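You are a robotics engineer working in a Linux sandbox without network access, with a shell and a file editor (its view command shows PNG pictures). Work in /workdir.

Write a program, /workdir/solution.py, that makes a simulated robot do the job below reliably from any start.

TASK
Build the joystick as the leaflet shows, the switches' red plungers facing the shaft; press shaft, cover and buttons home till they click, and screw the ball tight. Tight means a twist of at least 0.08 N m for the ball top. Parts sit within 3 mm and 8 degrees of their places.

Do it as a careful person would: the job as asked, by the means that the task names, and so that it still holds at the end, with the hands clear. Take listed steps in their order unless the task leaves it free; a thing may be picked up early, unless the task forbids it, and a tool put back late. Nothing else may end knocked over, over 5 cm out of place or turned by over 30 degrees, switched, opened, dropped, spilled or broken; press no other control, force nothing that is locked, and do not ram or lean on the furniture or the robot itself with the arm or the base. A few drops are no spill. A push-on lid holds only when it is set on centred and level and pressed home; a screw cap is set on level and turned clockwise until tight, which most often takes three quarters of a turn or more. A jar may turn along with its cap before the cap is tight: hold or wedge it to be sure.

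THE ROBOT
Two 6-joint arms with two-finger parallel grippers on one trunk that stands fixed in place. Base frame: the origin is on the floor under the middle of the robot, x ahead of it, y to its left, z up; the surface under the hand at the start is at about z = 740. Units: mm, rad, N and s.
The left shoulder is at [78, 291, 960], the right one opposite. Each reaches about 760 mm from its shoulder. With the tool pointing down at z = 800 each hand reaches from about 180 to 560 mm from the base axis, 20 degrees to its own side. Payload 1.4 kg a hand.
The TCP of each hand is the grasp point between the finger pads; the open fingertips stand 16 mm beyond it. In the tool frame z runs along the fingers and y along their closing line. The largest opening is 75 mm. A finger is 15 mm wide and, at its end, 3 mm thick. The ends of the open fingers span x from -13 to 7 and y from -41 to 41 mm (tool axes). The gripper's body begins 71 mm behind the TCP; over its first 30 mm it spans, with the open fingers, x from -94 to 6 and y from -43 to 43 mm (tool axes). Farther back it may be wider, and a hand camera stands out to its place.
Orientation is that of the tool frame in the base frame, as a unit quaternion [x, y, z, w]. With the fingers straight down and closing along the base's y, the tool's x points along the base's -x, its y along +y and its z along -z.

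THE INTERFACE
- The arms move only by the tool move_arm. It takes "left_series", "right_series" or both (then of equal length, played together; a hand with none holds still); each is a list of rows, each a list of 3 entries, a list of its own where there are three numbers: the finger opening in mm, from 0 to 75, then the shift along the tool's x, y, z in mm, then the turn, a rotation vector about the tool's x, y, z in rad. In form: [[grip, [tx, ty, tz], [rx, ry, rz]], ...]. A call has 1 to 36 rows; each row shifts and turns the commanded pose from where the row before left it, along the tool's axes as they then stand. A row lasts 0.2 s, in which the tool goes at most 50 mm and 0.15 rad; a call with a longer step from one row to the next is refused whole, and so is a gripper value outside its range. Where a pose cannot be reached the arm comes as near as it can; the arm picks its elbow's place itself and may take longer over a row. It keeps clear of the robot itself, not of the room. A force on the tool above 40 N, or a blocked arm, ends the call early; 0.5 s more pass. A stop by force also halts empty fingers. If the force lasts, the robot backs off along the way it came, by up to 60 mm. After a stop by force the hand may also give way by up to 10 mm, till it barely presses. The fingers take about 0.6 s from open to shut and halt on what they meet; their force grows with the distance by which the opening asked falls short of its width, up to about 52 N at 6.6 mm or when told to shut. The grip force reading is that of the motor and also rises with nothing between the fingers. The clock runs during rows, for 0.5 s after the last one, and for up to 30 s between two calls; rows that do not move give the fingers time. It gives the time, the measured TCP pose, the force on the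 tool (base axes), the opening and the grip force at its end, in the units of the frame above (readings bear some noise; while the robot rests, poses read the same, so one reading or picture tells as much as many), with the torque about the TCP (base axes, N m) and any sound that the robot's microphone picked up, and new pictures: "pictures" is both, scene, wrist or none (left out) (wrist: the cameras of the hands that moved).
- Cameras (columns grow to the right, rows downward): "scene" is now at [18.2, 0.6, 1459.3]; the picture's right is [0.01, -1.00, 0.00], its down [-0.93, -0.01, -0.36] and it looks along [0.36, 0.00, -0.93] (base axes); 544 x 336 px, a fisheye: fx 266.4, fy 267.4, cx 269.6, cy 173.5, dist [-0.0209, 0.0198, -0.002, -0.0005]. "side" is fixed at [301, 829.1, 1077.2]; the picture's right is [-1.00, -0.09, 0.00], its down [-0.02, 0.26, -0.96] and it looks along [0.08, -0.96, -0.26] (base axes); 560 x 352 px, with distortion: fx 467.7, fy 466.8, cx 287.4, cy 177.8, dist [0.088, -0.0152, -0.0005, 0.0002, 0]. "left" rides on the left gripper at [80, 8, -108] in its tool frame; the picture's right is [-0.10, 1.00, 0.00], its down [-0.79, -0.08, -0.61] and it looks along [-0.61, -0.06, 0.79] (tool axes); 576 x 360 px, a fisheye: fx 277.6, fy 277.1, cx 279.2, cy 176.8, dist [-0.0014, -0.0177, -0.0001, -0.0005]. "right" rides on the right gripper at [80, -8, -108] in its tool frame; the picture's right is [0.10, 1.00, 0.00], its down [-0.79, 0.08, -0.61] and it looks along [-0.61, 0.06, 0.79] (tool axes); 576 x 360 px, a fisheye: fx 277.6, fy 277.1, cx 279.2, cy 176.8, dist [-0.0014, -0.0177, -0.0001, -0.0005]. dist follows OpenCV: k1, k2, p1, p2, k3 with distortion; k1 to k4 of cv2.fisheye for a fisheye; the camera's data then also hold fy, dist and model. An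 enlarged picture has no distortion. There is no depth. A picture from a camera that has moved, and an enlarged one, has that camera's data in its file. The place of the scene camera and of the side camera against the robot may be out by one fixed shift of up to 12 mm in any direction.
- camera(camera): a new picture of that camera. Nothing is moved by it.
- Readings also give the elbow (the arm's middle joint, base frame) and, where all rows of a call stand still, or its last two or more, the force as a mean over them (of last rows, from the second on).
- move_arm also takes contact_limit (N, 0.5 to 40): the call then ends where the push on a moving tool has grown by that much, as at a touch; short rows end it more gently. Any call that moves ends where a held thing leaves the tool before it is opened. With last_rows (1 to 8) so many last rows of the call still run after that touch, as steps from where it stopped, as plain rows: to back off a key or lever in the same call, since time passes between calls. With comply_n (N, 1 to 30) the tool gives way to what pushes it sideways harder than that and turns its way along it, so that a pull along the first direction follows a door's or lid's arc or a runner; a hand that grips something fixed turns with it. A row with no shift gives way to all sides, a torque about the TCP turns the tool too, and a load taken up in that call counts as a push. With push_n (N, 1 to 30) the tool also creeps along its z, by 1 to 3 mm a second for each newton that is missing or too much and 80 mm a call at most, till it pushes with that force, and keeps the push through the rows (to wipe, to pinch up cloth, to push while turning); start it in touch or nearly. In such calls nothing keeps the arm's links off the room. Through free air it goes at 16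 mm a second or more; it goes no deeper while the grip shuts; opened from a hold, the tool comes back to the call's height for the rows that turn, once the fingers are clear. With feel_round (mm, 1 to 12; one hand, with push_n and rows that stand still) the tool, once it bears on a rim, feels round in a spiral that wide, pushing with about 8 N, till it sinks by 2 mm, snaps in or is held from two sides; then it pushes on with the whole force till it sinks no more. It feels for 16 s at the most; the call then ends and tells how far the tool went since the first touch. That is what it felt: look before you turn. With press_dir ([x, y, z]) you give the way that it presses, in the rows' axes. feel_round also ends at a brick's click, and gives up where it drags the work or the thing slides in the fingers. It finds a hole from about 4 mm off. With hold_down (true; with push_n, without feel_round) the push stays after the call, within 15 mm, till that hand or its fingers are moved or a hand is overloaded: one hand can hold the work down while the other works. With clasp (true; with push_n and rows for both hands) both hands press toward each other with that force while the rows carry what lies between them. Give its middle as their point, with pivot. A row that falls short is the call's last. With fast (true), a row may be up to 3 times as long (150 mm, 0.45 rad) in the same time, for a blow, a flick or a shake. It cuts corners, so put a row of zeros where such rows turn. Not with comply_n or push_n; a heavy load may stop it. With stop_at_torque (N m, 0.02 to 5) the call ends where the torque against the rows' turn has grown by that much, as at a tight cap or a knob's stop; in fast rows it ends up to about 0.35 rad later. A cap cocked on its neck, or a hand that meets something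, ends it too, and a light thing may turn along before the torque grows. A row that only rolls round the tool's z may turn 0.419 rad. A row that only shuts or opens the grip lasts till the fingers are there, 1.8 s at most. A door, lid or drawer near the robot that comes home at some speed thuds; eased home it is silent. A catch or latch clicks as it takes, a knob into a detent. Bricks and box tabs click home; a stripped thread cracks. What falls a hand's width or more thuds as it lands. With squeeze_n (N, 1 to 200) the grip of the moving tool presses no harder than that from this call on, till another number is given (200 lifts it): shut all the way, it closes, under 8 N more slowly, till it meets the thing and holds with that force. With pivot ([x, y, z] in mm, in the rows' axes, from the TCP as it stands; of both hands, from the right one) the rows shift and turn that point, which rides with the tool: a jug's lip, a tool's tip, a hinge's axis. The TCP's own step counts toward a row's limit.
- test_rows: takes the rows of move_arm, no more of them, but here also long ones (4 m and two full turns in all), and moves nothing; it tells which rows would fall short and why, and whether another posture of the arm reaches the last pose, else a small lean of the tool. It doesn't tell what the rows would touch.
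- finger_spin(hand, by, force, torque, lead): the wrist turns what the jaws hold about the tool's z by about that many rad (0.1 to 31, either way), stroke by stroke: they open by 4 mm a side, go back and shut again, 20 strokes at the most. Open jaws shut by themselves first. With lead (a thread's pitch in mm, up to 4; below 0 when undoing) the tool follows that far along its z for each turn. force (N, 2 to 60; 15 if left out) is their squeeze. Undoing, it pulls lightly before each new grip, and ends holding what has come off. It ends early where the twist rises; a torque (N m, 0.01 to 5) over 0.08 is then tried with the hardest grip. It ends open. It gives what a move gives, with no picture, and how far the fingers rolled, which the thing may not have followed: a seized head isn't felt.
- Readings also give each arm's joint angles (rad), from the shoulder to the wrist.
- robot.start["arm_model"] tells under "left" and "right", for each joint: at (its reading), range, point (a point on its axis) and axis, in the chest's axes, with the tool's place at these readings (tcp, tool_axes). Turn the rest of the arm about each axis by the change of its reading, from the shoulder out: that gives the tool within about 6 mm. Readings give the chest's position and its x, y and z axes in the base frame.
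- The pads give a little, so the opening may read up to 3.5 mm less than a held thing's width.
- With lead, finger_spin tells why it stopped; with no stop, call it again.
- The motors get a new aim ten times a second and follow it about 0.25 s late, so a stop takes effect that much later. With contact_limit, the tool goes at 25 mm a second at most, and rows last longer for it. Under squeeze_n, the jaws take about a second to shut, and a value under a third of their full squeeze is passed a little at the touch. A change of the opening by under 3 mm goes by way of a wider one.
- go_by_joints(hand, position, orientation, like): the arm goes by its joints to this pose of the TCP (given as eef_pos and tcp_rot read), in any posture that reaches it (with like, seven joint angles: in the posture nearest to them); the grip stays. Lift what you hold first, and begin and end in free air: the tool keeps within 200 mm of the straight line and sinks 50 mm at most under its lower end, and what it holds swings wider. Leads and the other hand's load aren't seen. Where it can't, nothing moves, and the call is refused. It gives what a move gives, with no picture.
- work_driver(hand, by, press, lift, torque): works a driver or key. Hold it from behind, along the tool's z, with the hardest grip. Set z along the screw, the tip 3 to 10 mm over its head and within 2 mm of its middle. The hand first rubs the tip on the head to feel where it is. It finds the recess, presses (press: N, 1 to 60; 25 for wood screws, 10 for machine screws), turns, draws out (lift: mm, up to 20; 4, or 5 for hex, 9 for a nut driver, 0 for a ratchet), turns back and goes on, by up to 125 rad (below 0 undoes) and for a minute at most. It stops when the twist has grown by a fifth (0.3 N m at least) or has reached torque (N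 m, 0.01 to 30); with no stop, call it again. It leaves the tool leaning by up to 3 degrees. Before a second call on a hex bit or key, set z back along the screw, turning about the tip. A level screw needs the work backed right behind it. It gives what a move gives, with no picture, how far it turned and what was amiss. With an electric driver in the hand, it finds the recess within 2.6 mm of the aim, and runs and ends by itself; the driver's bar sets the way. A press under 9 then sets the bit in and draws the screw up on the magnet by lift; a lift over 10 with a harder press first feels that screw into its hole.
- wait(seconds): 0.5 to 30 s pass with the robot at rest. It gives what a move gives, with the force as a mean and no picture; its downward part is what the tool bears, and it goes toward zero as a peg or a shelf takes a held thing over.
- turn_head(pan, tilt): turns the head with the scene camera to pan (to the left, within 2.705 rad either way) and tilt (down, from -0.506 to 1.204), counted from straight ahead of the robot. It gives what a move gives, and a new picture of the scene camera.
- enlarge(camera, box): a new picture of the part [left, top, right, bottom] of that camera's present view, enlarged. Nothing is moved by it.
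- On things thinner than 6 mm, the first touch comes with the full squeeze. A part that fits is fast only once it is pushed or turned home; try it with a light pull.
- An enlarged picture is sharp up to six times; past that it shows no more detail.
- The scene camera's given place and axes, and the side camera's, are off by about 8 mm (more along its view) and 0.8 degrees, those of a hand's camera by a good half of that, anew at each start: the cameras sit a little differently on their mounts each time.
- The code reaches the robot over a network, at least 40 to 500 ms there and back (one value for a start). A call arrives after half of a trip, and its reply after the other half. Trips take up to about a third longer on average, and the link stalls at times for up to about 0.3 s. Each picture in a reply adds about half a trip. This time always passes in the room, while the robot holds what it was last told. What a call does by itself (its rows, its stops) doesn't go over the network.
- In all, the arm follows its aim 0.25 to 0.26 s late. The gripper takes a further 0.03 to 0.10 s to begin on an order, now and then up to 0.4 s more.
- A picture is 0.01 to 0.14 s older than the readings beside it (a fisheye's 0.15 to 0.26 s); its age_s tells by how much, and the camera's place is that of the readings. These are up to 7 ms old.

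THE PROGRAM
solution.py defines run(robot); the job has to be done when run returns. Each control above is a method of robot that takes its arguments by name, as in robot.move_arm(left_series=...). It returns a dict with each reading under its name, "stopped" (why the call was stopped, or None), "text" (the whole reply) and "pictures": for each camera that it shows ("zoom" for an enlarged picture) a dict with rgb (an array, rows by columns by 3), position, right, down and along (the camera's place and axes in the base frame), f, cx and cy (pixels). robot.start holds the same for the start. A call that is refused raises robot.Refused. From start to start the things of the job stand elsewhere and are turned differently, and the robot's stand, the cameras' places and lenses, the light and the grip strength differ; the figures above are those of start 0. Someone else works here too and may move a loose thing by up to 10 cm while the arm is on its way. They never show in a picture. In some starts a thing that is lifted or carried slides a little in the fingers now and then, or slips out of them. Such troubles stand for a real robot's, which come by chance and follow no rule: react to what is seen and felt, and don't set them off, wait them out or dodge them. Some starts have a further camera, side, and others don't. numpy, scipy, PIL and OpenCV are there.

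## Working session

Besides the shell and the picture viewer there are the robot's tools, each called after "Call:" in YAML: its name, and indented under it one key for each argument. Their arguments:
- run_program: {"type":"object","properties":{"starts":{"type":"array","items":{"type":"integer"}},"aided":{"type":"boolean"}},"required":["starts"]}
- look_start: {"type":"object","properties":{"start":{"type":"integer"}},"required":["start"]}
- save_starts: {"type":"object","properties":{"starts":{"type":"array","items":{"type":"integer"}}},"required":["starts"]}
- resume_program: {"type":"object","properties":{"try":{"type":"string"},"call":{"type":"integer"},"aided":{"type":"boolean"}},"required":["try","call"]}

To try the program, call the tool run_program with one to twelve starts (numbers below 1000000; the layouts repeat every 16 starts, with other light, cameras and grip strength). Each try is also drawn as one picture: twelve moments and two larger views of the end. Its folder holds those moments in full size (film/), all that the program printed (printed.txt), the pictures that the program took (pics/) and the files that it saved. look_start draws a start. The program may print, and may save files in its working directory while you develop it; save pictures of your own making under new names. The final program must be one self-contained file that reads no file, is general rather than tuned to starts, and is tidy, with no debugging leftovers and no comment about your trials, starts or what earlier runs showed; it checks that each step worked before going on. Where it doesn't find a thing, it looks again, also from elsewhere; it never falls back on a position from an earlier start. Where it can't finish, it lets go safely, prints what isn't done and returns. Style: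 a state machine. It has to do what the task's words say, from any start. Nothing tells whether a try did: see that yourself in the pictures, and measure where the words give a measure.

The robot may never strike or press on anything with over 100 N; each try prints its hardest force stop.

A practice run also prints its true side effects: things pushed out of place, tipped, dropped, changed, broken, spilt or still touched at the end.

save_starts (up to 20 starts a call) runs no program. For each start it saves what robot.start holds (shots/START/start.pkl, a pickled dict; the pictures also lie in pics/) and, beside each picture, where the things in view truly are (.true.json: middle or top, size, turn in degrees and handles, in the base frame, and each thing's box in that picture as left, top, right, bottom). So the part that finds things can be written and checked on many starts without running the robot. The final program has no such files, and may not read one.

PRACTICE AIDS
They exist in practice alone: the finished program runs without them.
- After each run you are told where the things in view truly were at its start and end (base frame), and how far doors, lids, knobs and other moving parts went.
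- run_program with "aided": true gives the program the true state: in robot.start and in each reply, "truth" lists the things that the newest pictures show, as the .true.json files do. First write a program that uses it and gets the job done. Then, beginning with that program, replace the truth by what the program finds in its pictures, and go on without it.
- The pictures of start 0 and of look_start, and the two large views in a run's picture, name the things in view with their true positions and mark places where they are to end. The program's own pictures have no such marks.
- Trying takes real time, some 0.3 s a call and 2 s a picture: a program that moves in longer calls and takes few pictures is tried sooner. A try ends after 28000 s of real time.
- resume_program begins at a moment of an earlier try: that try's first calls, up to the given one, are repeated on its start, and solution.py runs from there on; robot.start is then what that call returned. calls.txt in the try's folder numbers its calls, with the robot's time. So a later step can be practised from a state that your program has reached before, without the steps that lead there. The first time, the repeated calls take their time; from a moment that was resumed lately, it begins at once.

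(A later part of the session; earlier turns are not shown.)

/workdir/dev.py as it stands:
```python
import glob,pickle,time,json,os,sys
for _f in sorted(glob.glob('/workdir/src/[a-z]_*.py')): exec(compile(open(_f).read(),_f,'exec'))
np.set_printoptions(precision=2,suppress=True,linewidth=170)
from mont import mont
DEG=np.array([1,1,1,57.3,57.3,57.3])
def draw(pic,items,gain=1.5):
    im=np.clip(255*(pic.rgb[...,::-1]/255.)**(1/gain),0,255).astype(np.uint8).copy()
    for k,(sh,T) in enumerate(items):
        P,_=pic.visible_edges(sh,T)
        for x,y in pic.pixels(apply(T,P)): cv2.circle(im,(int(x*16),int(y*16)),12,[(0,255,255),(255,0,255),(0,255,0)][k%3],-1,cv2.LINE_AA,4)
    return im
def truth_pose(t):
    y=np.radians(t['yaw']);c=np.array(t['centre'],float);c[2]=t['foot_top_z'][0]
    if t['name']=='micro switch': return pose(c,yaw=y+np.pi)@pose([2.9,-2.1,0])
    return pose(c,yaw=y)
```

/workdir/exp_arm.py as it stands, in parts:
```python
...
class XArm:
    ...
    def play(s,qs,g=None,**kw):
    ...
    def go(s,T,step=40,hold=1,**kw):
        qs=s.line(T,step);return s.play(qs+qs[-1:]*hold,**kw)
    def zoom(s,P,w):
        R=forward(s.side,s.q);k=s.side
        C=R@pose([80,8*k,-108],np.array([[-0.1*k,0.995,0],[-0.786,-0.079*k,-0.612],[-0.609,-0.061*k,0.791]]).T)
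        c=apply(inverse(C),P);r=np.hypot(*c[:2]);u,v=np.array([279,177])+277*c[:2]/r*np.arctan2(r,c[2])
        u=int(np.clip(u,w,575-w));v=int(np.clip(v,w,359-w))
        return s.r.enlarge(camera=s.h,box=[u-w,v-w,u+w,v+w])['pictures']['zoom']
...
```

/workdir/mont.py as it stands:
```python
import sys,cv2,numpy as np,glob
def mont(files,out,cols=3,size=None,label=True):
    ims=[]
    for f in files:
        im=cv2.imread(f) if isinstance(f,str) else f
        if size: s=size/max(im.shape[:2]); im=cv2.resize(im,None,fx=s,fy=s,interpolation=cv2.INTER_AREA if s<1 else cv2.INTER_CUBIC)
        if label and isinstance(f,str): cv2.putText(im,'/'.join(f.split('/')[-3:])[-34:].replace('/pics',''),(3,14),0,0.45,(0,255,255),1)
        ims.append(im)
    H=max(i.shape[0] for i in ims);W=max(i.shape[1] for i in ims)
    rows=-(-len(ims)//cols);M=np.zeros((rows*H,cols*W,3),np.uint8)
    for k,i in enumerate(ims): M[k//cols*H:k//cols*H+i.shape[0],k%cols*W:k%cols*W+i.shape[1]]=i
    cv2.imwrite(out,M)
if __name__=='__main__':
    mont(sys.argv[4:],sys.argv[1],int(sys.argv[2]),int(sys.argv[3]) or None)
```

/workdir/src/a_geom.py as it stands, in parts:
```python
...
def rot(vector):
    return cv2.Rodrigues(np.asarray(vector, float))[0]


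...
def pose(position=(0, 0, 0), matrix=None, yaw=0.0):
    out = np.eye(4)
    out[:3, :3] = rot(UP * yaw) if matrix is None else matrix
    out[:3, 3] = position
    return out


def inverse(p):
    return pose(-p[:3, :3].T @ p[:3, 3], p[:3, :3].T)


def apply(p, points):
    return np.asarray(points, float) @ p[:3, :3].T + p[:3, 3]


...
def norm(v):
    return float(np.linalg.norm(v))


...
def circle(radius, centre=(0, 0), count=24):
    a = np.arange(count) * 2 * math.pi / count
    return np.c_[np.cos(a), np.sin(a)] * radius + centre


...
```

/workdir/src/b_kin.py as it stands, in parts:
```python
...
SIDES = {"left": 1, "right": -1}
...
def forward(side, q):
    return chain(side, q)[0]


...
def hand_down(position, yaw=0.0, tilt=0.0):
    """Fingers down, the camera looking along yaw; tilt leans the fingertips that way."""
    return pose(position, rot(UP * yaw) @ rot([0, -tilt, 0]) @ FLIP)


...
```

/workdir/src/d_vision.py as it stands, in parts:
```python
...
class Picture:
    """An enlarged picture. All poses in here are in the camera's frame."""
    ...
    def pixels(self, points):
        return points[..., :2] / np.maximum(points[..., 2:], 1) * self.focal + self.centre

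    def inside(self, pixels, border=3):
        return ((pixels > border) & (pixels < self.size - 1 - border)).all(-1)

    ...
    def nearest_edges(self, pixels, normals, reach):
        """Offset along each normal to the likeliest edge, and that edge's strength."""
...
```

View /workdir/pics/m2.png

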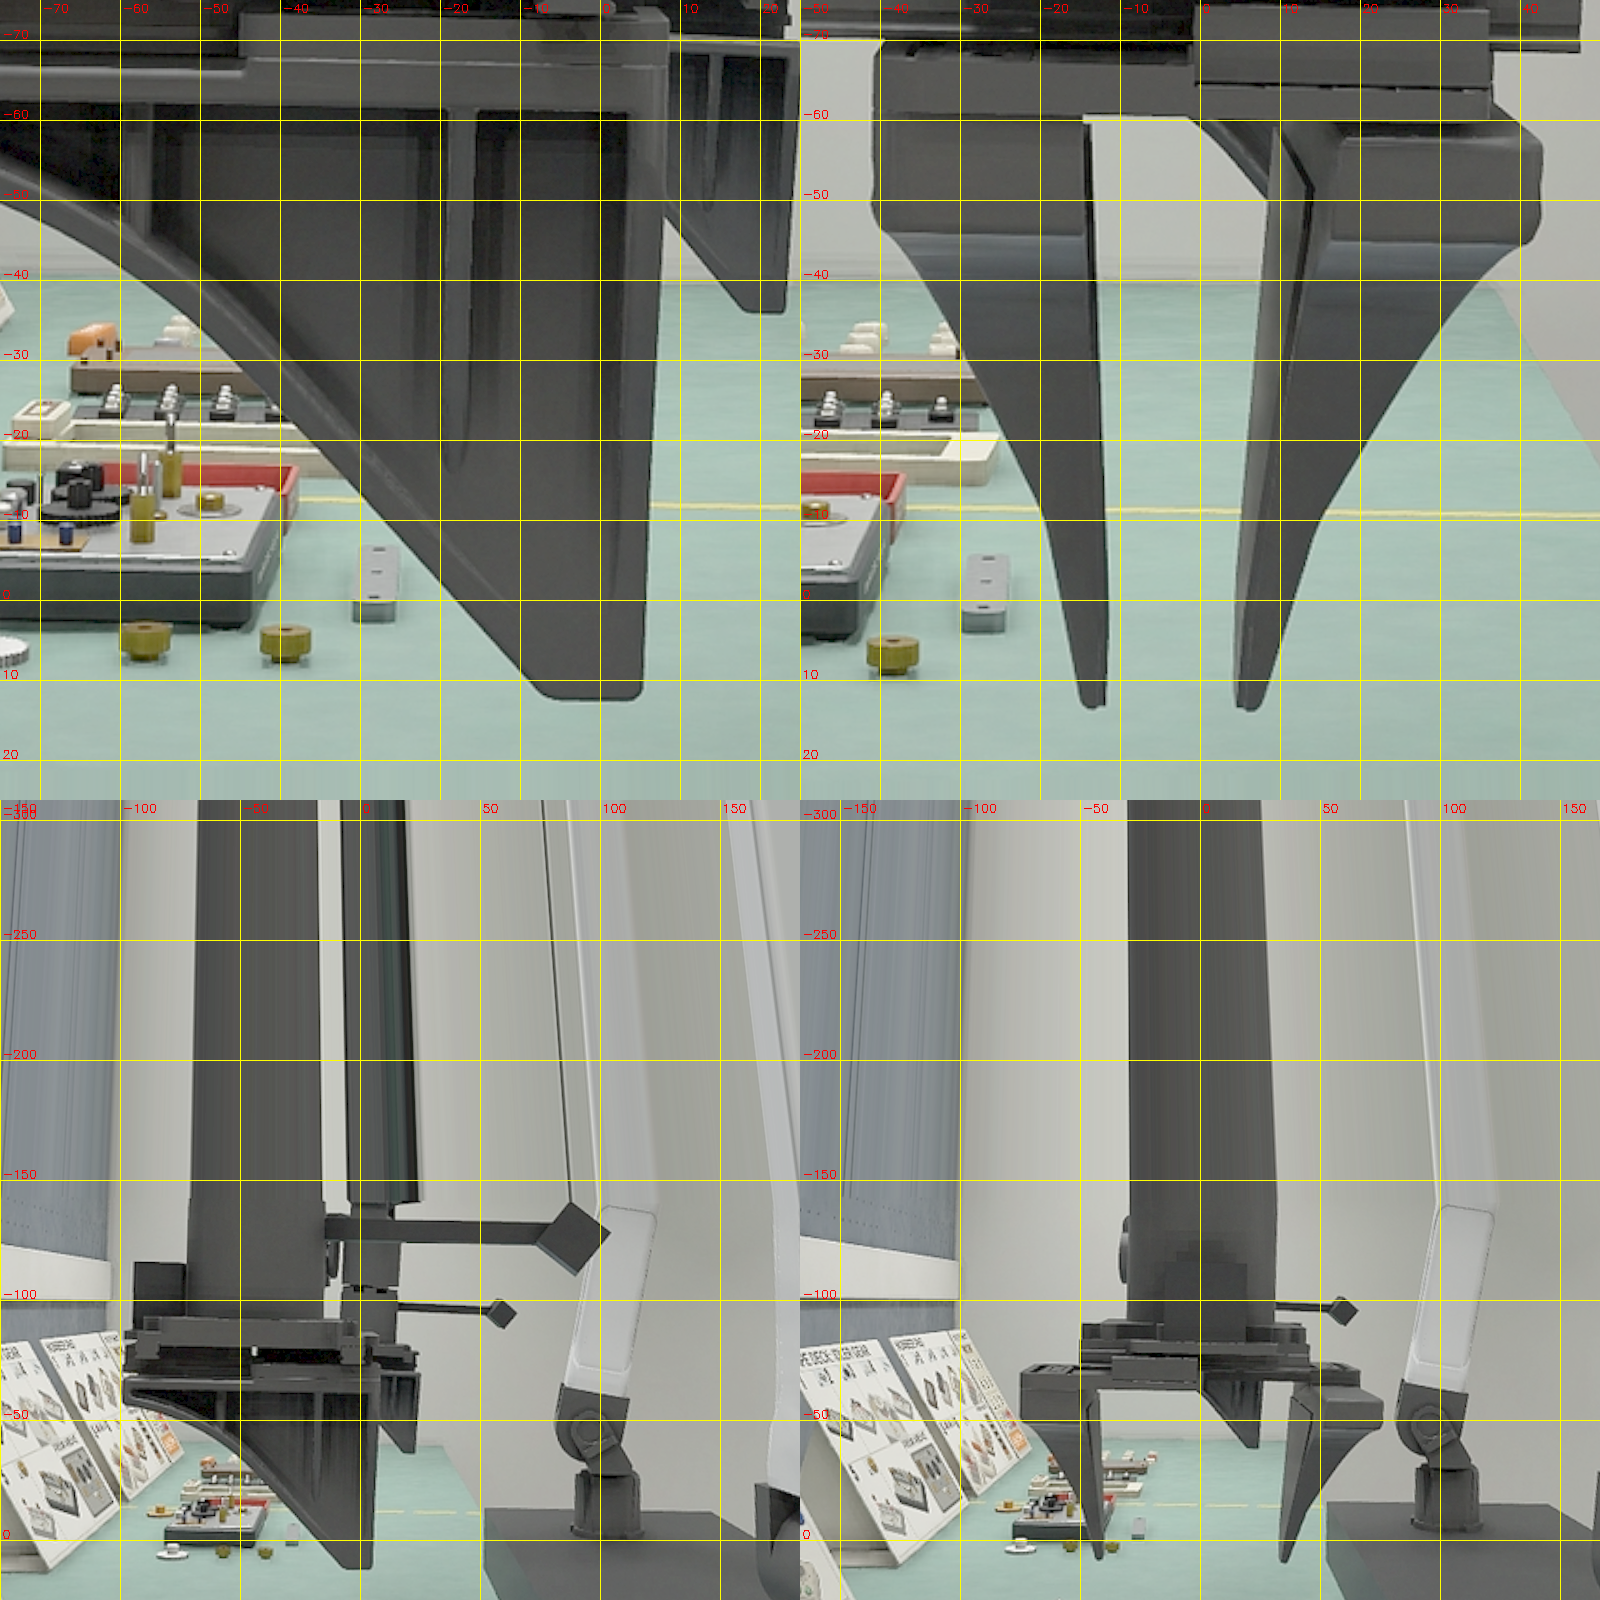

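```bash
cd /workdir && cat > cal8.py <<'EOF'
from dev import *
from scipy.optimize import least_squares
S=pickle.load(open('runs/007_start0/S.pkl','rb'))
names=dict(fs=0.035,t15=3.0,t7=7.5,zk=-7,t45=24,i3=0.05,i37=1.2,b16=-6.5,b37=-56,tin=0.6,tout=2.2,zc=15.0,xc=4.3)
def lines(p,gap):
    out=[]
    xf=lambda z:5.3+p['fs']*(16-z)
    for s in(1,-1):
        f=lambda x,y,z:[x,s*(gap/2+y),z]
        out+=[('o',f(xf(14),p['t15'],14),f(xf(p['zk']),p['t7'],p['zk'])),('o',f(xf(p['zk']),p['t7'],p['zk']),f(xf(-45),p['t45'],-45)),
              ('t',f(xf(15),p['tin'],15.3),f(xf(15),p['tout'],15.3))]
        if s*8<gap/2-4 and gap>5:
            b3=p['b16']+(p['b37']-p['b16'])*13/53
            out+=[('i',f(3,0,p['zc']),f(p['b16']+1,0,p['zc'])),('i',f(p['b16']-1,0,15),f(b3,p['i3'],3)),('i',f(b3,p['i3'],3),f(p['b37'],p['i37'],-37))]
    return out
V=[]
for k in['w75','w45','w20','w0']:
    d,q,gap=S[k];p=Picture(d);V.append((p,inverse(p.read)@forward(1,q),gap));print(inverse(V[-1][1])[:3,3])
def pts(par,T,gap):
    P=[];N=[]
    for t,a,b in lines(par,gap):
        n={'o':14,'t':3,'i':10}[t];a,b=np.array(a),np.array(b)
        for u in(np.arange(n)+.5)/n: P.append(a+(b-a)*u);N.append(a+(b-a)*(u+.01))
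    return apply(T,P),apply(T,N)
keys=[k for k in names if k not in('tin','tout','xc')];x0=np.r_[[names[k] for k in keys],np.zeros(6)];x=x0.copy()
sd=np.r_[[{'fs':.012}.get(k,2) for k in keys],4,4,4,.005,.005,.005]
def unpack(x): return {**names,**dict(zip(keys,x))},pose(x[-6:-3],rot(x[-3:]))
for reach in(25,16,10,6,4,3,2,2):
    par,D=unpack(x);tg=[]
    for p,T,gap in V:
        P,N=pts(par,T@D,gap);a=p.pixels(P);r=p.pixels(N)-a;r/=np.linalg.norm(r,axis=1,keepdims=True);n=r[:,::-1]*[-1,1]
        o,s=p.nearest_edges(a,n,reach);tg.append((a+n*o[:,None],n,(s>0.12)*p.inside(a)))
    def res(x):
        par,D=unpack(x)
        return np.r_[np.concatenate([((p.pixels(pts(par,T@D,gap)[0])-t)*n).sum(1)*w for (p,T,gap),(t,n,w) in zip(V,tg)]),(x-x0)/sd*0.4]
    o=least_squares(res,x,loss='soft_l1',f_scale=reach/5);x=o.x
print({k:round(float(v),3) for k,v in unpack(x)[0].items()},x[-6:]*DEG,np.std(o.fun))
par,D=unpack(x);out=[]
for p,T,gap in V:
    im=cv2.resize((255*(p.rgb[...,::-1]/255.)**0.5).astype(np.uint8),None,fx=2,fy=2,interpolation=cv2.INTER_CUBIC)
    for a in p.pixels(pts(par,T@D,gap)[0]): cv2.circle(im,(int(a[0]*32+8),int(a[1]*32+8)),24,(0,255,255),-1,cv2.LINE_AA,4)
    out.append(im[250:1000,150:1100])
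mont(out,'pics/m2.png',2,700)
EOF
python3 cal8.py
```

```text
[  79.26    7.99 -107.56]
[  79.44    8.22 -108.01]
[  79.45    8.27 -107.93]
[  79.35    8.27 -107.64]
{'fs': 0.061, 't15': 3.042, 't7': 6.285, 'zk': -14.299, 't45': 17.567, 'i3': 0.04, 'i37': 2.585, 'b16': -4.972, 'b37': -54.975, 'tin': 0.6, 'tout': 2.2, 'zc': 15.338, 'xc': 4.3} [ 5.63  3.68 -2.92  0.49 -0.37  0.13] 0.7416812186594041
```

View /workdir/pics/m2.png

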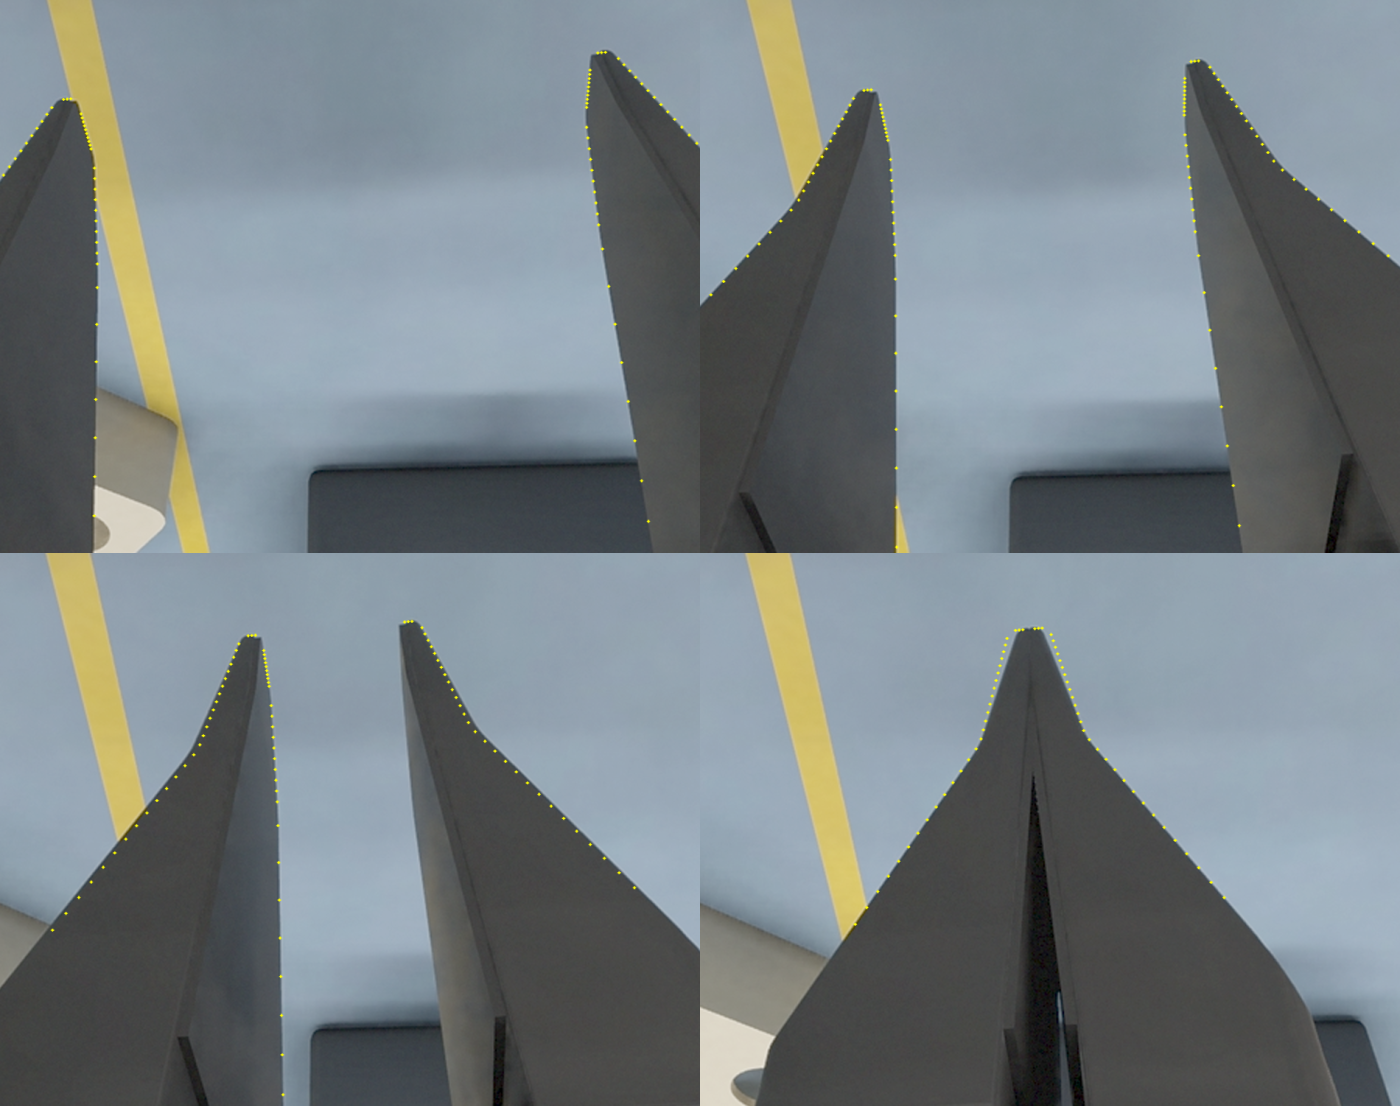

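```bash
cd /workdir && cat src/a_geom.py src/b_kin.py exp_arm.py > solution.py && cat >> solution.py <<'EOF'
def run(robot):
    A={h:XArm(robot,h) for h in SIDES};out={'truth':robot.start.get('truth')}
    for h,a in A.items(): a.go(hand_down([290,400*a.side,940],-0.3*a.side),hold=2)
    r=robot.turn_head(pan=0.0,tilt=1.05);d=r['pictures']['scene'];out['scene']=d;out['truth2']=r.get('truth');C=inverse(pose(d['position'],np.c_[d['right'],d['down'],d['along']]))
    out['tiles']=[]
    for x in(290,570):
        for y in(-270,10,290):
            c=apply(C,[x,y*(1 if x<400 else 1.05),740]);rr=np.hypot(*c[:2]);u,v=(np.array([d['cx'],d['cy']])+d['f']*c[:2]/rr*np.arctan2(rr,c[2])).astype(int).tolist();w=58
            out['tiles'].append(robot.enlarge(camera='scene',box=[u-w,v-w,u+w,v+w])['pictures']['zoom'])
    for h,a in A.items():
        out[h]=[(a.zoom(apply(forward(a.side,a.q),[0,0,8]),120),a.q,a.last[h+'_finger_gap'],75)]
        a.play([a.cmd]*6,g=36);out[h].append((a.zoom(apply(forward(a.side,a.q),[0,0,8]),80),a.q,a.last[h+'_finger_gap'],36))
    pickle.dump(out,open('S.pkl','wb'))
EOF
```

```text
(no output)
```

Call:
run_program:
  starts: [16,17,18,19,20,21,22,23]
  aided: true

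```text
start 16: the program ran to its end; ended at 19 s after 15 calls; force stops 0; side effects: none; picture: runs/011_start16/film.png
truly, at the start (base frame, mm): joystick base middle [356.0, 22.0, 756.0], turned -113.0 degrees; micro switch middle [246.0, -57.0, 745.0], turned 68.0 degrees; micro switch middle [225.0, -131.0, 745.0], turned 61.0 degrees; micro switch middle [498.0, 88.0, 745.0], turned 84.0 degrees; micro switch middle [212.0, 12.0, 745.0], turned -93.0 degrees; actuator ring middle [476.0, -25.0, 746.0], turned -29.0 degrees; dust sleeve middle [334.0, -97.0, 756.0], turned -6.0 degrees; steel shaft middle [411.0, -91.0, 791.0], turned -89.0 degrees; joystick cover middle [430.0, 205.0, 764.0], turned 142.0 degrees; fire button middle [231.0, 74.0, 754.0], turned -118.0 degrees; fire button middle [248.0, 221.0, 754.0], turned -172.0 degrees; ball top middle [296.0, -184.0, 757.0], turned 57.0 degrees; parts holder middle [412.0, -118.0, 748.0], turned -89.0 degrees; address label middle [463.0, 385.0, 815.0], turned -90.0 degrees; leaflet middle [657.0, 70.0, 873.0], turned -96.0 degrees; label feeder middle [507.0, 385.0, 777.0], turned -90.0 degrees
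truly, at the end (base frame, mm): joystick base middle [356.0, 22.0, 756.0], turned -113.0 degrees; micro switch middle [246.0, -57.0, 745.0], turned 68.0 degrees; micro switch middle [225.0, -131.0, 745.0], turned 61.0 degrees; micro switch middle [498.0, 88.0, 745.0], turned 84.0 degrees; micro switch middle [212.0, 12.0, 745.0], turned -93.0 degrees; actuator ring middle [476.0, -25.0, 746.0], turned -29.0 degrees; dust sleeve middle [334.0, -97.0, 756.0], turned -6.0 degrees; steel shaft middle [411.0, -91.0, 791.0], turned -89.0 degrees; joystick cover middle [430.0, 205.0, 764.0], turned 142.0 degrees; fire button middle [231.0, 74.0, 754.0], turned -118.0 degrees; fire button middle [248.0, 221.0, 754.0], turned -172.0 degrees; ball top middle [296.0, -184.0, 757.0], turned 57.0 degrees; address label middle [463.0, 385.0, 815.0], turned -90.0 degrees; brown mailer right inner wall middle [324.0, 506.0, 741.0], turned to 0.0 degrees (shut 90.0, open 0.0); brown mailer right wall top middle [324.0, 535.0, 741.0], turned to 0.0 degrees (shut 90.0, open 0.0); brown mailer right outer wall middle [324.0, 565.0, 741.0], turned to -0.0 degrees (shut 90.0, open 0.0)
truly, parts that move: brown mailer right inner wall turns from 90 (shut) to 0 (open) degrees: 0 at the start, 0 to 0 on the way, 0 at the end; brown mailer right wall top turns from 90 (shut) to 0 (open) degrees: 0 at the start, 0 to 0 on the way, 0 at the end; brown mailer right outer wall turns from 90 (shut) to 0 (open) degrees: -0 at the start, -0 to -0 on the way, -0 at the end

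start 17: the program ran to its end; ended at 12 s after 15 calls; force stops 0; side effects: none; picture: runs/011_start17/film.png
truly, at the start (base frame, mm): joystick base middle [365.0, 106.0, 756.0], turned 95.0 degrees; micro switch middle [481.0, 120.0, 745.0], turned -99.0 degrees; micro switch middle [277.0, -183.0, 745.0], turned 161.0 degrees; micro switch middle [224.0, 42.0, 745.0], turned 11.0 degrees; micro switch middle [421.0, -18.0, 745.0], turned -95.0 degrees; actuator ring middle [358.0, -162.0, 746.0], turned -29.0 degrees; dust sleeve middle [475.0, -62.0, 756.0], turned -105.0 degrees; steel shaft middle [367.0, -1.0, 791.0], turned -94.0 degrees; joystick cover middle [499.0, 247.0, 764.0], turned -6.0 degrees; fire button middle [234.0, 172.0, 754.0], turned 147.0 degrees; fire button middle [247.0, 238.0, 754.0], turned -52.0 degrees; ball top middle [292.0, 5.0, 757.0], turned 34.0 degrees; parts holder middle [365.0, -28.0, 748.0], turned -94.0 degrees; address label middle [463.0, 435.0, 815.0], turned -90.0 degrees; label feeder middle [507.0, 435.0, 777.0], turned -90.0 degrees; leaflet middle [710.0, 114.0, 873.0], turned -99.0 degrees
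truly, at the end (base frame, mm): joystick base middle [365.0, 106.0, 756.0], turned 95.0 degrees; micro switch middle [481.0, 120.0, 745.0], turned -99.0 degrees; micro switch middle [277.0, -183.0, 745.0], turned 161.0 degrees; micro switch middle [224.0, 42.0, 745.0], turned 11.0 degrees; micro switch middle [421.0, -18.0, 745.0], turned -95.0 degrees; actuator ring middle [358.0, -162.0, 746.0], turned -29.0 degrees; dust sleeve middle [475.0, -62.0, 756.0], turned -105.0 degrees; steel shaft middle [367.0, -1.0, 791.0], turned -94.0 degrees; joystick cover middle [499.0, 247.0, 764.0], turned -6.0 degrees; fire button middle [234.0, 172.0, 754.0], turned 147.0 degrees; fire button middle [247.0, 238.0, 754.0], turned -52.0 degrees; ball top middle [292.0, 5.0, 757.0], turned 34.0 degrees; address label middle [463.0, 435.0, 815.0], turned -90.0 degrees; brown mailer right inner wall middle [324.0, 556.0, 741.0], turned to 0.0 degrees (shut 90.0, open 0.0); brown mailer right wall top middle [324.0, 585.0, 741.0], turned to 0.0 degrees (shut 90.0, open 0.0); label feeder middle [507.0, 435.0, 777.0], turned -90.0 degrees
truly, parts that move: brown mailer right inner wall turns from 90 (shut) to 0 (open) degrees: 0 at the start, 0 to 0 on the way, 0 at the end; brown mailer right wall top turns from 90 (shut) to 0 (open) degrees: 0 at the start, 0 to 0 on the way, 0 at the end

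start 18: the program ran to its end; ended at 15 s after 15 calls; force stops 0; side effects: none; picture: runs/011_start18/film.png
truly, at the start (base frame, mm): joystick base middle [479.0, -220.0, 756.0], turned 90.0 degrees; micro switch middle [362.0, -40.0, 745.0], turned -104.0 degrees; micro switch middle [223.0, -58.0, 745.0], turned -155.0 degrees; micro switch middle [351.0, 86.0, 745.0], turned 84.0 degrees; micro switch middle [330.0, 202.0, 745.0], turned 92.0 degrees; actuator ring middle [310.0, -114.0, 746.0], turned 132.0 degrees; dust sleeve middle [290.0, -39.0, 756.0], turned 152.0 degrees; steel shaft middle [436.0, -68.0, 791.0], turned -104.0 degrees; joystick cover middle [461.0, 220.0, 764.0], turned -107.0 degrees; fire button middle [547.0, 27.0, 754.0], turned 169.0 degrees; fire button middle [397.0, 69.0, 754.0], turned -102.0 degrees; ball top middle [459.0, 95.0, 757.0], turned -162.0 degrees; address label middle [463.0, 435.0, 815.0], turned -90.0 degrees; brown mailer right inner wall middle [324.0, 556.0, 741.0], turned to 0.0 degrees (shut 90.0, open 0.0); parts holder middle [430.0, -94.0, 748.0], turned -104.0 degrees; brown mailer right wall top middle [324.0, 585.0, 741.0], turned to 0.0 degrees (shut 90.0, open 0.0)
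truly, at the end (base frame, mm): joystick base middle [479.0, -220.0, 756.0], turned 90.0 degrees; micro switch middle [362.0, -40.0, 745.0], turned -104.0 degrees; micro switch middle [223.0, -58.0, 745.0], turned -155.0 degrees; micro switch middle [351.0, 86.0, 745.0], turned 84.0 degrees; micro switch middle [330.0, 202.0, 745.0], turned 92.0 degrees; actuator ring middle [310.0, -114.0, 746.0], turned 132.0 degrees; dust sleeve middle [290.0, -39.0, 756.0], turned 152.0 degrees; steel shaft middle [436.0, -68.0, 791.0], turned -104.0 degrees; joystick cover middle [461.0, 220.0, 764.0], turned -107.0 degrees; fire button middle [547.0, 27.0, 754.0], turned 169.0 degrees; fire button middle [397.0, 69.0, 754.0], turned -102.0 degrees; ball top middle [459.0, 95.0, 757.0], turned -162.0 degrees; address label middle [463.0, 435.0, 815.0], turned -90.0 degrees; brown mailer right inner wall middle [324.0, 556.0, 741.0], turned to 0.0 degrees (shut 90.0, open 0.0); brown mailer right wall top middle [324.0, 585.0, 741.0], turned to 0.0 degrees (shut 90.0, open 0.0); label feeder middle [507.0, 435.0, 777.0], turned -90.0 degrees
truly, parts that move: brown mailer right inner wall turns from 90 (shut) to 0 (open) degrees: 0 at the start, 0 to 0 on the way, 0 at the end; brown mailer right wall top turns from 90 (shut) to 0 (open) degrees: 0 at the start, 0 to 0 on the way, 0 at the end

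start 19: the program ran to its end; ended at 11 s after 15 calls; force stops 0; side effects: none; picture: runs/011_start19/film.png
truly, at the start (base frame, mm): joystick base middle [459.0, 32.0, 756.0], turned -81.0 degrees; micro switch middle [375.0, -60.0, 745.0], turned 85.0 degrees; micro switch middle [618.0, -111.0, 745.0], turned -78.0 degrees; micro switch middle [454.0, -98.0, 745.0], turned -8.0 degrees; micro switch middle [650.0, 65.0, 745.0], turned 89.0 degrees; actuator ring middle [341.0, 228.0, 746.0], turned 111.0 degrees; dust sleeve middle [357.0, -165.0, 756.0], turned -116.0 degrees; steel shaft middle [524.0, -140.0, 791.0], turned -57.0 degrees; joystick cover middle [454.0, 223.0, 764.0], turned 12.0 degrees; fire button middle [311.0, -103.0, 754.0], turned 35.0 degrees; fire button middle [306.0, 86.0, 754.0], turned 74.0 degrees; ball top middle [601.0, -3.0, 757.0], turned -149.0 degrees; brown mailer right front ear middle [347.0, 573.0, 741.0], turned to -0.0 degrees (shut 90.0, open 0.0); brown mailer right inner wall middle [424.0, 506.0, 741.0], turned to 0.0 degrees (shut 90.0, open 0.0); brown mailer right wall top middle [424.0, 535.0, 741.0], turned to 0.0 degrees (shut 90.0, open 0.0); brown mailer right outer wall middle [424.0, 565.0, 741.0], turned to -0.0 degrees (shut 90.0, open 0.0)
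truly, at the end (base frame, mm): joystick base middle [459.0, 32.0, 756.0], turned -81.0 degrees; micro switch middle [375.0, -60.0, 745.0], turned 85.0 degrees; micro switch middle [618.0, -111.0, 745.0], turned -78.0 degrees; micro switch middle [454.0, -98.0, 745.0], turned -8.0 degrees; micro switch middle [650.0, 65.0, 745.0], turned 89.0 degrees; actuator ring middle [341.0, 228.0, 746.0], turned 111.0 degrees; dust sleeve middle [357.0, -165.0, 756.0], turned -116.0 degrees; steel shaft middle [524.0, -140.0, 791.0], turned -57.0 degrees; joystick cover middle [454.0, 223.0, 764.0], turned 12.0 degrees; fire button middle [311.0, -103.0, 754.0], turned 35.0 degrees; fire button middle [306.0, 86.0, 754.0], turned 74.0 degrees; ball top middle [601.0, -3.0, 757.0], turned -149.0 degrees; brown mailer right inner wall middle [424.0, 506.0, 741.0], turned to 0.0 degrees (shut 90.0, open 0.0); brown mailer right front ear middle [347.0, 573.0, 741.0], turned to -0.0 degrees (shut 90.0, open 0.0); brown mailer right wall top middle [424.0, 535.0, 741.0], turned to 0.0 degrees (shut 90.0, open 0.0); brown mailer right outer wall middle [424.0, 565.0, 741.0], turned to -0.0 degrees (shut 90.0, open 0.0)
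truly, parts that move: brown mailer right front ear turns from 90 (shut) to 0 (open) degrees: -0 at the start, -0 to -0 on the way, -0 at the end; brown mailer right inner wall turns from 90 (shut) to 0 (open) degrees: 0 at the start, 0 to 0 on the way, 0 at the end; brown mailer right wall top turns from 90 (shut) to 0 (open) degrees: 0 at the start, 0 to 0 on the way, 0 at the end; brown mailer right outer wall turns from 90 (shut) to 0 (open) degrees: -0 at the start, -0 to -0 on the way, -0 at the end

start 20: the program ran to its end; ended at 18 s after 15 calls; force stops 0; side effects: none; picture: runs/011_start20/film.png
truly, at the start (base frame, mm): joystick base middle [486.0, -50.0, 756.0], turned 88.0 degrees; micro switch middle [383.0, -155.0, 745.0], turned 88.0 degrees; micro switch middle [283.0, -279.0, 745.0], turned 158.0 degrees; micro switch middle [546.0, 59.0, 745.0], turned 8.0 degrees; micro switch middle [301.0, -136.0, 745.0], turned 167.0 degrees; actuator ring middle [348.0, 2.0, 746.0], turned -52.0 degrees; dust sleeve middle [428.0, -226.0, 756.0], turned 88.0 degrees; steel shaft middle [505.0, -171.0, 791.0], turned -102.0 degrees; joystick cover middle [452.0, 144.0, 764.0], turned -87.0 degrees; fire button middle [367.0, -60.0, 754.0], turned -123.0 degrees; fire button middle [353.0, 191.0, 754.0], turned -94.0 degrees; ball top middle [291.0, 90.0, 757.0], turned 48.0 degrees; parts holder middle [499.0, -198.0, 748.0], turned -102.0 degrees; address label middle [513.0, 335.0, 815.0], turned -90.0 degrees; label feeder middle [557.0, 335.0, 777.0], turned -90.0 degrees
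truly, at the end (base frame, mm): joystick base middle [486.0, -50.0, 756.0], turned 88.0 degrees; micro switch middle [383.0, -155.0, 745.0], turned 88.0 degrees; micro switch middle [283.0, -279.0, 745.0], turned 158.0 degrees; micro switch middle [546.0, 59.0, 745.0], turned 8.0 degrees; micro switch middle [301.0, -136.0, 745.0], turned 167.0 degrees; actuator ring middle [348.0, 2.0, 746.0], turned -52.0 degrees; dust sleeve middle [428.0, -226.0, 756.0], turned 88.0 degrees; steel shaft middle [505.0, -171.0, 791.0], turned -102.0 degrees; joystick cover middle [452.0, 144.0, 764.0], turned -87.0 degrees; fire button middle [367.0, -60.0, 754.0], turned -123.0 degrees; fire button middle [353.0, 191.0, 754.0], turned -94.0 degrees; ball top middle [291.0, 90.0, 757.0], turned 48.0 degrees; brown mailer right inner wall middle [374.0, 456.0, 741.0], turned to 0.0 degrees (shut 90.0, open 0.0); brown mailer right wall top middle [374.0, 485.0, 741.0], turned to 0.0 degrees (shut 90.0, open 0.0); brown mailer right front ear middle [297.0, 523.0, 741.0], turned to -0.0 degrees (shut 90.0, open 0.0); brown mailer right outer wall middle [374.0, 515.0, 741.0], turned to -0.0 degrees (shut 90.0, open 0.0)
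truly, parts that move: brown mailer right inner wall turns from 90 (shut) to 0 (open) degrees: 0 at the start, 0 to 0 on the way, 0 at the end; brown mailer right wall top turns from 90 (shut) to 0 (open) degrees: 0 at the start, 0 to 0 on the way, 0 at the end; brown mailer right front ear turns from 90 (shut) to 0 (open) degrees: -0 at the start, -0 to -0 on the way, -0 at the end; brown mailer right outer wall turns from 90 (shut) to 0 (open) degrees: -0 at the start, -0 to -0 on the way, -0 at the end

start 21: the program ran to its end; ended at 12 s after 15 calls; force stops 0; side effects: none; picture: runs/011_start21/film.png
truly, at the start (base frame, mm): joystick base middle [354.0, -82.0, 756.0], turned -90.0 degrees; micro switch middle [242.0, -109.0, 745.0], turned -54.0 degrees; micro switch middle [488.0, -127.0, 745.0], turned -92.0 degrees; micro switch middle [479.0, -50.0, 745.0], turned 124.0 degrees; micro switch middle [245.0, -307.0, 745.0], turned -126.0 degrees; actuator ring middle [238.0, -224.0, 746.0], turned 55.0 degrees; dust sleeve middle [321.0, -314.0, 756.0], turned 18.0 degrees; steel shaft middle [432.0, -186.0, 791.0], turned -87.0 degrees; joystick cover middle [434.0, 70.0, 764.0], turned -123.0 degrees; fire button middle [301.0, 63.0, 754.0], turned -62.0 degrees; fire button middle [245.0, 46.0, 754.0], turned -40.0 degrees; ball top middle [366.0, -212.0, 757.0], turned -29.0 degrees; parts holder middle [434.0, -213.0, 748.0], turned -87.0 degrees; address label middle [463.0, 285.0, 815.0], turned -90.0 degrees; label feeder middle [507.0, 285.0, 777.0], turned -90.0 degrees; brown mailer right inner wall middle [324.0, 406.0, 741.0], turned to 0.0 degrees (shut 90.0, open 0.0)
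truly, at the end (base frame, mm): joystick base middle [354.0, -82.0, 756.0], turned -90.0 degrees; micro switch middle [242.0, -109.0, 745.0], turned -54.0 degrees; micro switch middle [488.0, -127.0, 745.0], turned -92.0 degrees; micro switch middle [479.0, -50.0, 745.0], turned 124.0 degrees; micro switch middle [245.0, -307.0, 745.0], turned -126.0 degrees; actuator ring middle [238.0, -224.0, 746.0], turned 55.0 degrees; dust sleeve middle [321.0, -314.0, 756.0], turned 18.0 degrees; steel shaft middle [432.0, -186.0, 791.0], turned -87.0 degrees; joystick cover middle [434.0, 70.0, 764.0], turned -123.0 degrees; fire button middle [301.0, 63.0, 754.0], turned -62.0 degrees; fire button middle [245.0, 46.0, 754.0], turned -40.0 degrees; ball top middle [366.0, -212.0, 757.0], turned -29.0 degrees; brown mailer right inner wall middle [324.0, 406.0, 741.0], turned to 0.0 degrees (shut 90.0, open 0.0); brown mailer right wall top middle [324.0, 435.0, 741.0], turned to 0.0 degrees (shut 90.0, open 0.0); brown mailer right outer wall middle [324.0, 465.0, 741.0], turned to -0.0 degrees (shut 90.0, open 0.0); brown mailer right front ear middle [247.0, 473.0, 741.0], turned to -0.0 degrees (shut 90.0, open 0.0)
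truly, parts that move: brown mailer right inner wall turns from 90 (shut) to 0 (open) degrees: 0 at the start, 0 to 0 on the way, 0 at the end; brown mailer right wall top turns from 90 (shut) to 0 (open) degrees: 0 at the start, 0 to 0 on the way, 0 at the end; brown mailer right outer wall turns from 90 (shut) to 0 (open) degrees: -0 at the start, -0 to -0 on the way, -0 at the end; brown mailer right front ear turns from 90 (shut) to 0 (open) degrees: -0 at the start, -0 to -0 on the way, -0 at the end

start 22: the program ran to its end; ended at 13 s after 15 calls; force stops 0; side effects: none; picture: runs/011_start22/film.png
truly, at the start (base frame, mm): joystick base middle [431.0, -20.0, 756.0], turned -90.0 degrees; micro switch middle [289.0, -136.0, 745.0], turned 0.0 degrees; micro switch middle [447.0, -104.0, 745.0], turned -115.0 degrees; micro switch middle [278.0, -26.0, 745.0], turned 73.0 degrees; micro switch middle [323.0, -247.0, 745.0], turned 172.0 degrees; actuator ring middle [354.0, -188.0, 746.0], turned -7.0 degrees; dust sleeve middle [567.0, -278.0, 756.0], turned 57.0 degrees; steel shaft middle [554.0, -156.0, 791.0], turned -77.0 degrees; joystick cover middle [517.0, 131.0, 764.0], turned -1.0 degrees; fire button middle [370.0, 105.0, 754.0], turned 106.0 degrees; fire button middle [274.0, 149.0, 754.0], turned 106.0 degrees; ball top middle [565.0, -31.0, 757.0], turned -20.0 degrees; parts holder middle [560.0, -183.0, 748.0], turned -77.0 degrees; address label middle [513.0, 335.0, 815.0], turned -90.0 degrees; label feeder middle [557.0, 335.0, 777.0], turned -90.0 degrees
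truly, at the end (base frame, mm): joystick base middle [431.0, -20.0, 756.0], turned -90.0 degrees; micro switch middle [289.0, -136.0, 745.0], turned 0.0 degrees; micro switch middle [447.0, -104.0, 745.0], turned -115.0 degrees; micro switch middle [278.0, -26.0, 745.0], turned 73.0 degrees; micro switch middle [323.0, -247.0, 745.0], turned 172.0 degrees; actuator ring middle [354.0, -188.0, 746.0], turned -7.0 degrees; dust sleeve middle [567.0, -278.0, 756.0], turned 57.0 degrees; steel shaft middle [554.0, -156.0, 791.0], turned -77.0 degrees; joystick cover middle [517.0, 131.0, 764.0], turned -1.0 degrees; fire button middle [370.0, 105.0, 754.0], turned 106.0 degrees; fire button middle [274.0, 149.0, 754.0], turned 106.0 degrees; ball top middle [565.0, -31.0, 757.0], turned -20.0 degrees; brown mailer right inner wall middle [374.0, 456.0, 741.0], turned to 0.0 degrees (shut 90.0, open 0.0); brown mailer right wall top middle [374.0, 485.0, 741.0], turned to 0.0 degrees (shut 90.0, open 0.0); brown mailer right front ear middle [297.0, 523.0, 741.0], turned to -0.0 degrees (shut 90.0, open 0.0); brown mailer right outer wall middle [374.0, 515.0, 741.0], turned to -0.0 degrees (shut 90.0, open 0.0)
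truly, parts that move: brown mailer right inner wall turns from 90 (shut) to 0 (open) degrees: 0 at the start, 0 to 0 on the way, 0 at the end; brown mailer right wall top turns from 90 (shut) to 0 (open) degrees: 0 at the start, 0 to 0 on the way, 0 at the end; brown mailer right front ear turns from 90 (shut) to 0 (open) degrees: -0 at the start, -0 to -0 on the way, -0 at the end; brown mailer right outer wall turns from 90 (shut) to 0 (open) degrees: -0 at the start, -0 to -0 on the way, -0 at the end

start 23: the program ran to its end; ended at 16 s after 15 calls; force stops 0; side effects: none; picture: runs/011_start23/film.png
truly, at the start (base frame, mm): joystick base middle [454.0, 36.0, 756.0], turned -92.0 degrees; micro switch middle [583.0, -10.0, 745.0], turned -131.0 degrees; micro switch middle [325.0, -8.0, 745.0], turned -25.0 degrees; micro switch middle [467.0, -217.0, 745.0], turned -125.0 degrees; micro switch middle [373.0, -181.0, 745.0], turned 24.0 degrees; actuator ring middle [380.0, 177.0, 746.0], turned -121.0 degrees; dust sleeve middle [342.0, -67.0, 756.0], turned -47.0 degrees; steel shaft middle [548.0, -89.0, 791.0], turned -121.0 degrees; joystick cover middle [501.0, 220.0, 764.0], turned -34.0 degrees; fire button middle [303.0, 126.0, 754.0], turned 140.0 degrees; fire button middle [342.0, 244.0, 754.0], turned -61.0 degrees; ball top middle [629.0, -163.0, 757.0], turned -177.0 degrees; parts holder middle [535.0, -112.0, 748.0], turned -121.0 degrees; address label middle [563.0, 385.0, 815.0], turned -90.0 degrees; label feeder middle [607.0, 385.0, 777.0], turned -90.0 degrees; brown mailer right inner wall middle [424.0, 506.0, 741.0], turned to 0.0 degrees (shut 90.0, open 0.0)
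truly, at the end (base frame, mm): joystick base middle [454.0, 36.0, 756.0], turned -92.0 degrees; micro switch middle [583.0, -10.0, 745.0], turned -131.0 degrees; micro switch middle [325.0, -8.0, 745.0], turned -25.0 degrees; micro switch middle [467.0, -217.0, 745.0], turned -125.0 degrees; micro switch middle [373.0, -181.0, 745.0], turned 24.0 degrees; actuator ring middle [380.0, 177.0, 746.0], turned -121.0 degrees; dust sleeve middle [342.0, -67.0, 756.0], turned -47.0 degrees; steel shaft middle [548.0, -89.0, 791.0], turned -121.0 degrees; joystick cover middle [501.0, 220.0, 764.0], turned -34.0 degrees; fire button middle [303.0, 126.0, 754.0], turned 140.0 degrees; fire button middle [342.0, 244.0, 754.0], turned -61.0 degrees; ball top middle [629.0, -163.0, 757.0], turned -177.0 degrees; brown mailer right inner wall middle [424.0, 506.0, 741.0], turned to 0.0 degrees (shut 90.0, open 0.0); brown mailer right front ear middle [347.0, 573.0, 741.0], turned to -0.0 degrees (shut 90.0, open 0.0); brown mailer right wall top middle [424.0, 535.0, 741.0], turned to 0.0 degrees (shut 90.0, open 0.0); brown mailer right outer wall middle [424.0, 565.0, 741.0], turned to -0.0 degrees (shut 90.0, open 0.0)
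truly, parts that move: brown mailer right inner wall turns from 90 (shut) to 0 (open) degrees: 0 at the start, 0 to 0 on the way, 0 at the end; brown mailer right front ear turns from 90 (shut) to 0 (open) degrees: -0 at the start, -0 to -0 on the way, -0 at the end; brown mailer right wall top turns from 90 (shut) to 0 (open) degrees: 0 at the start, 0 to 0 on the way, 0 at the end; brown mailer right outer wall turns from 90 (shut) to 0 (open) degrees: -0 at the start, -0 to -0 on the way, -0 at the end
```

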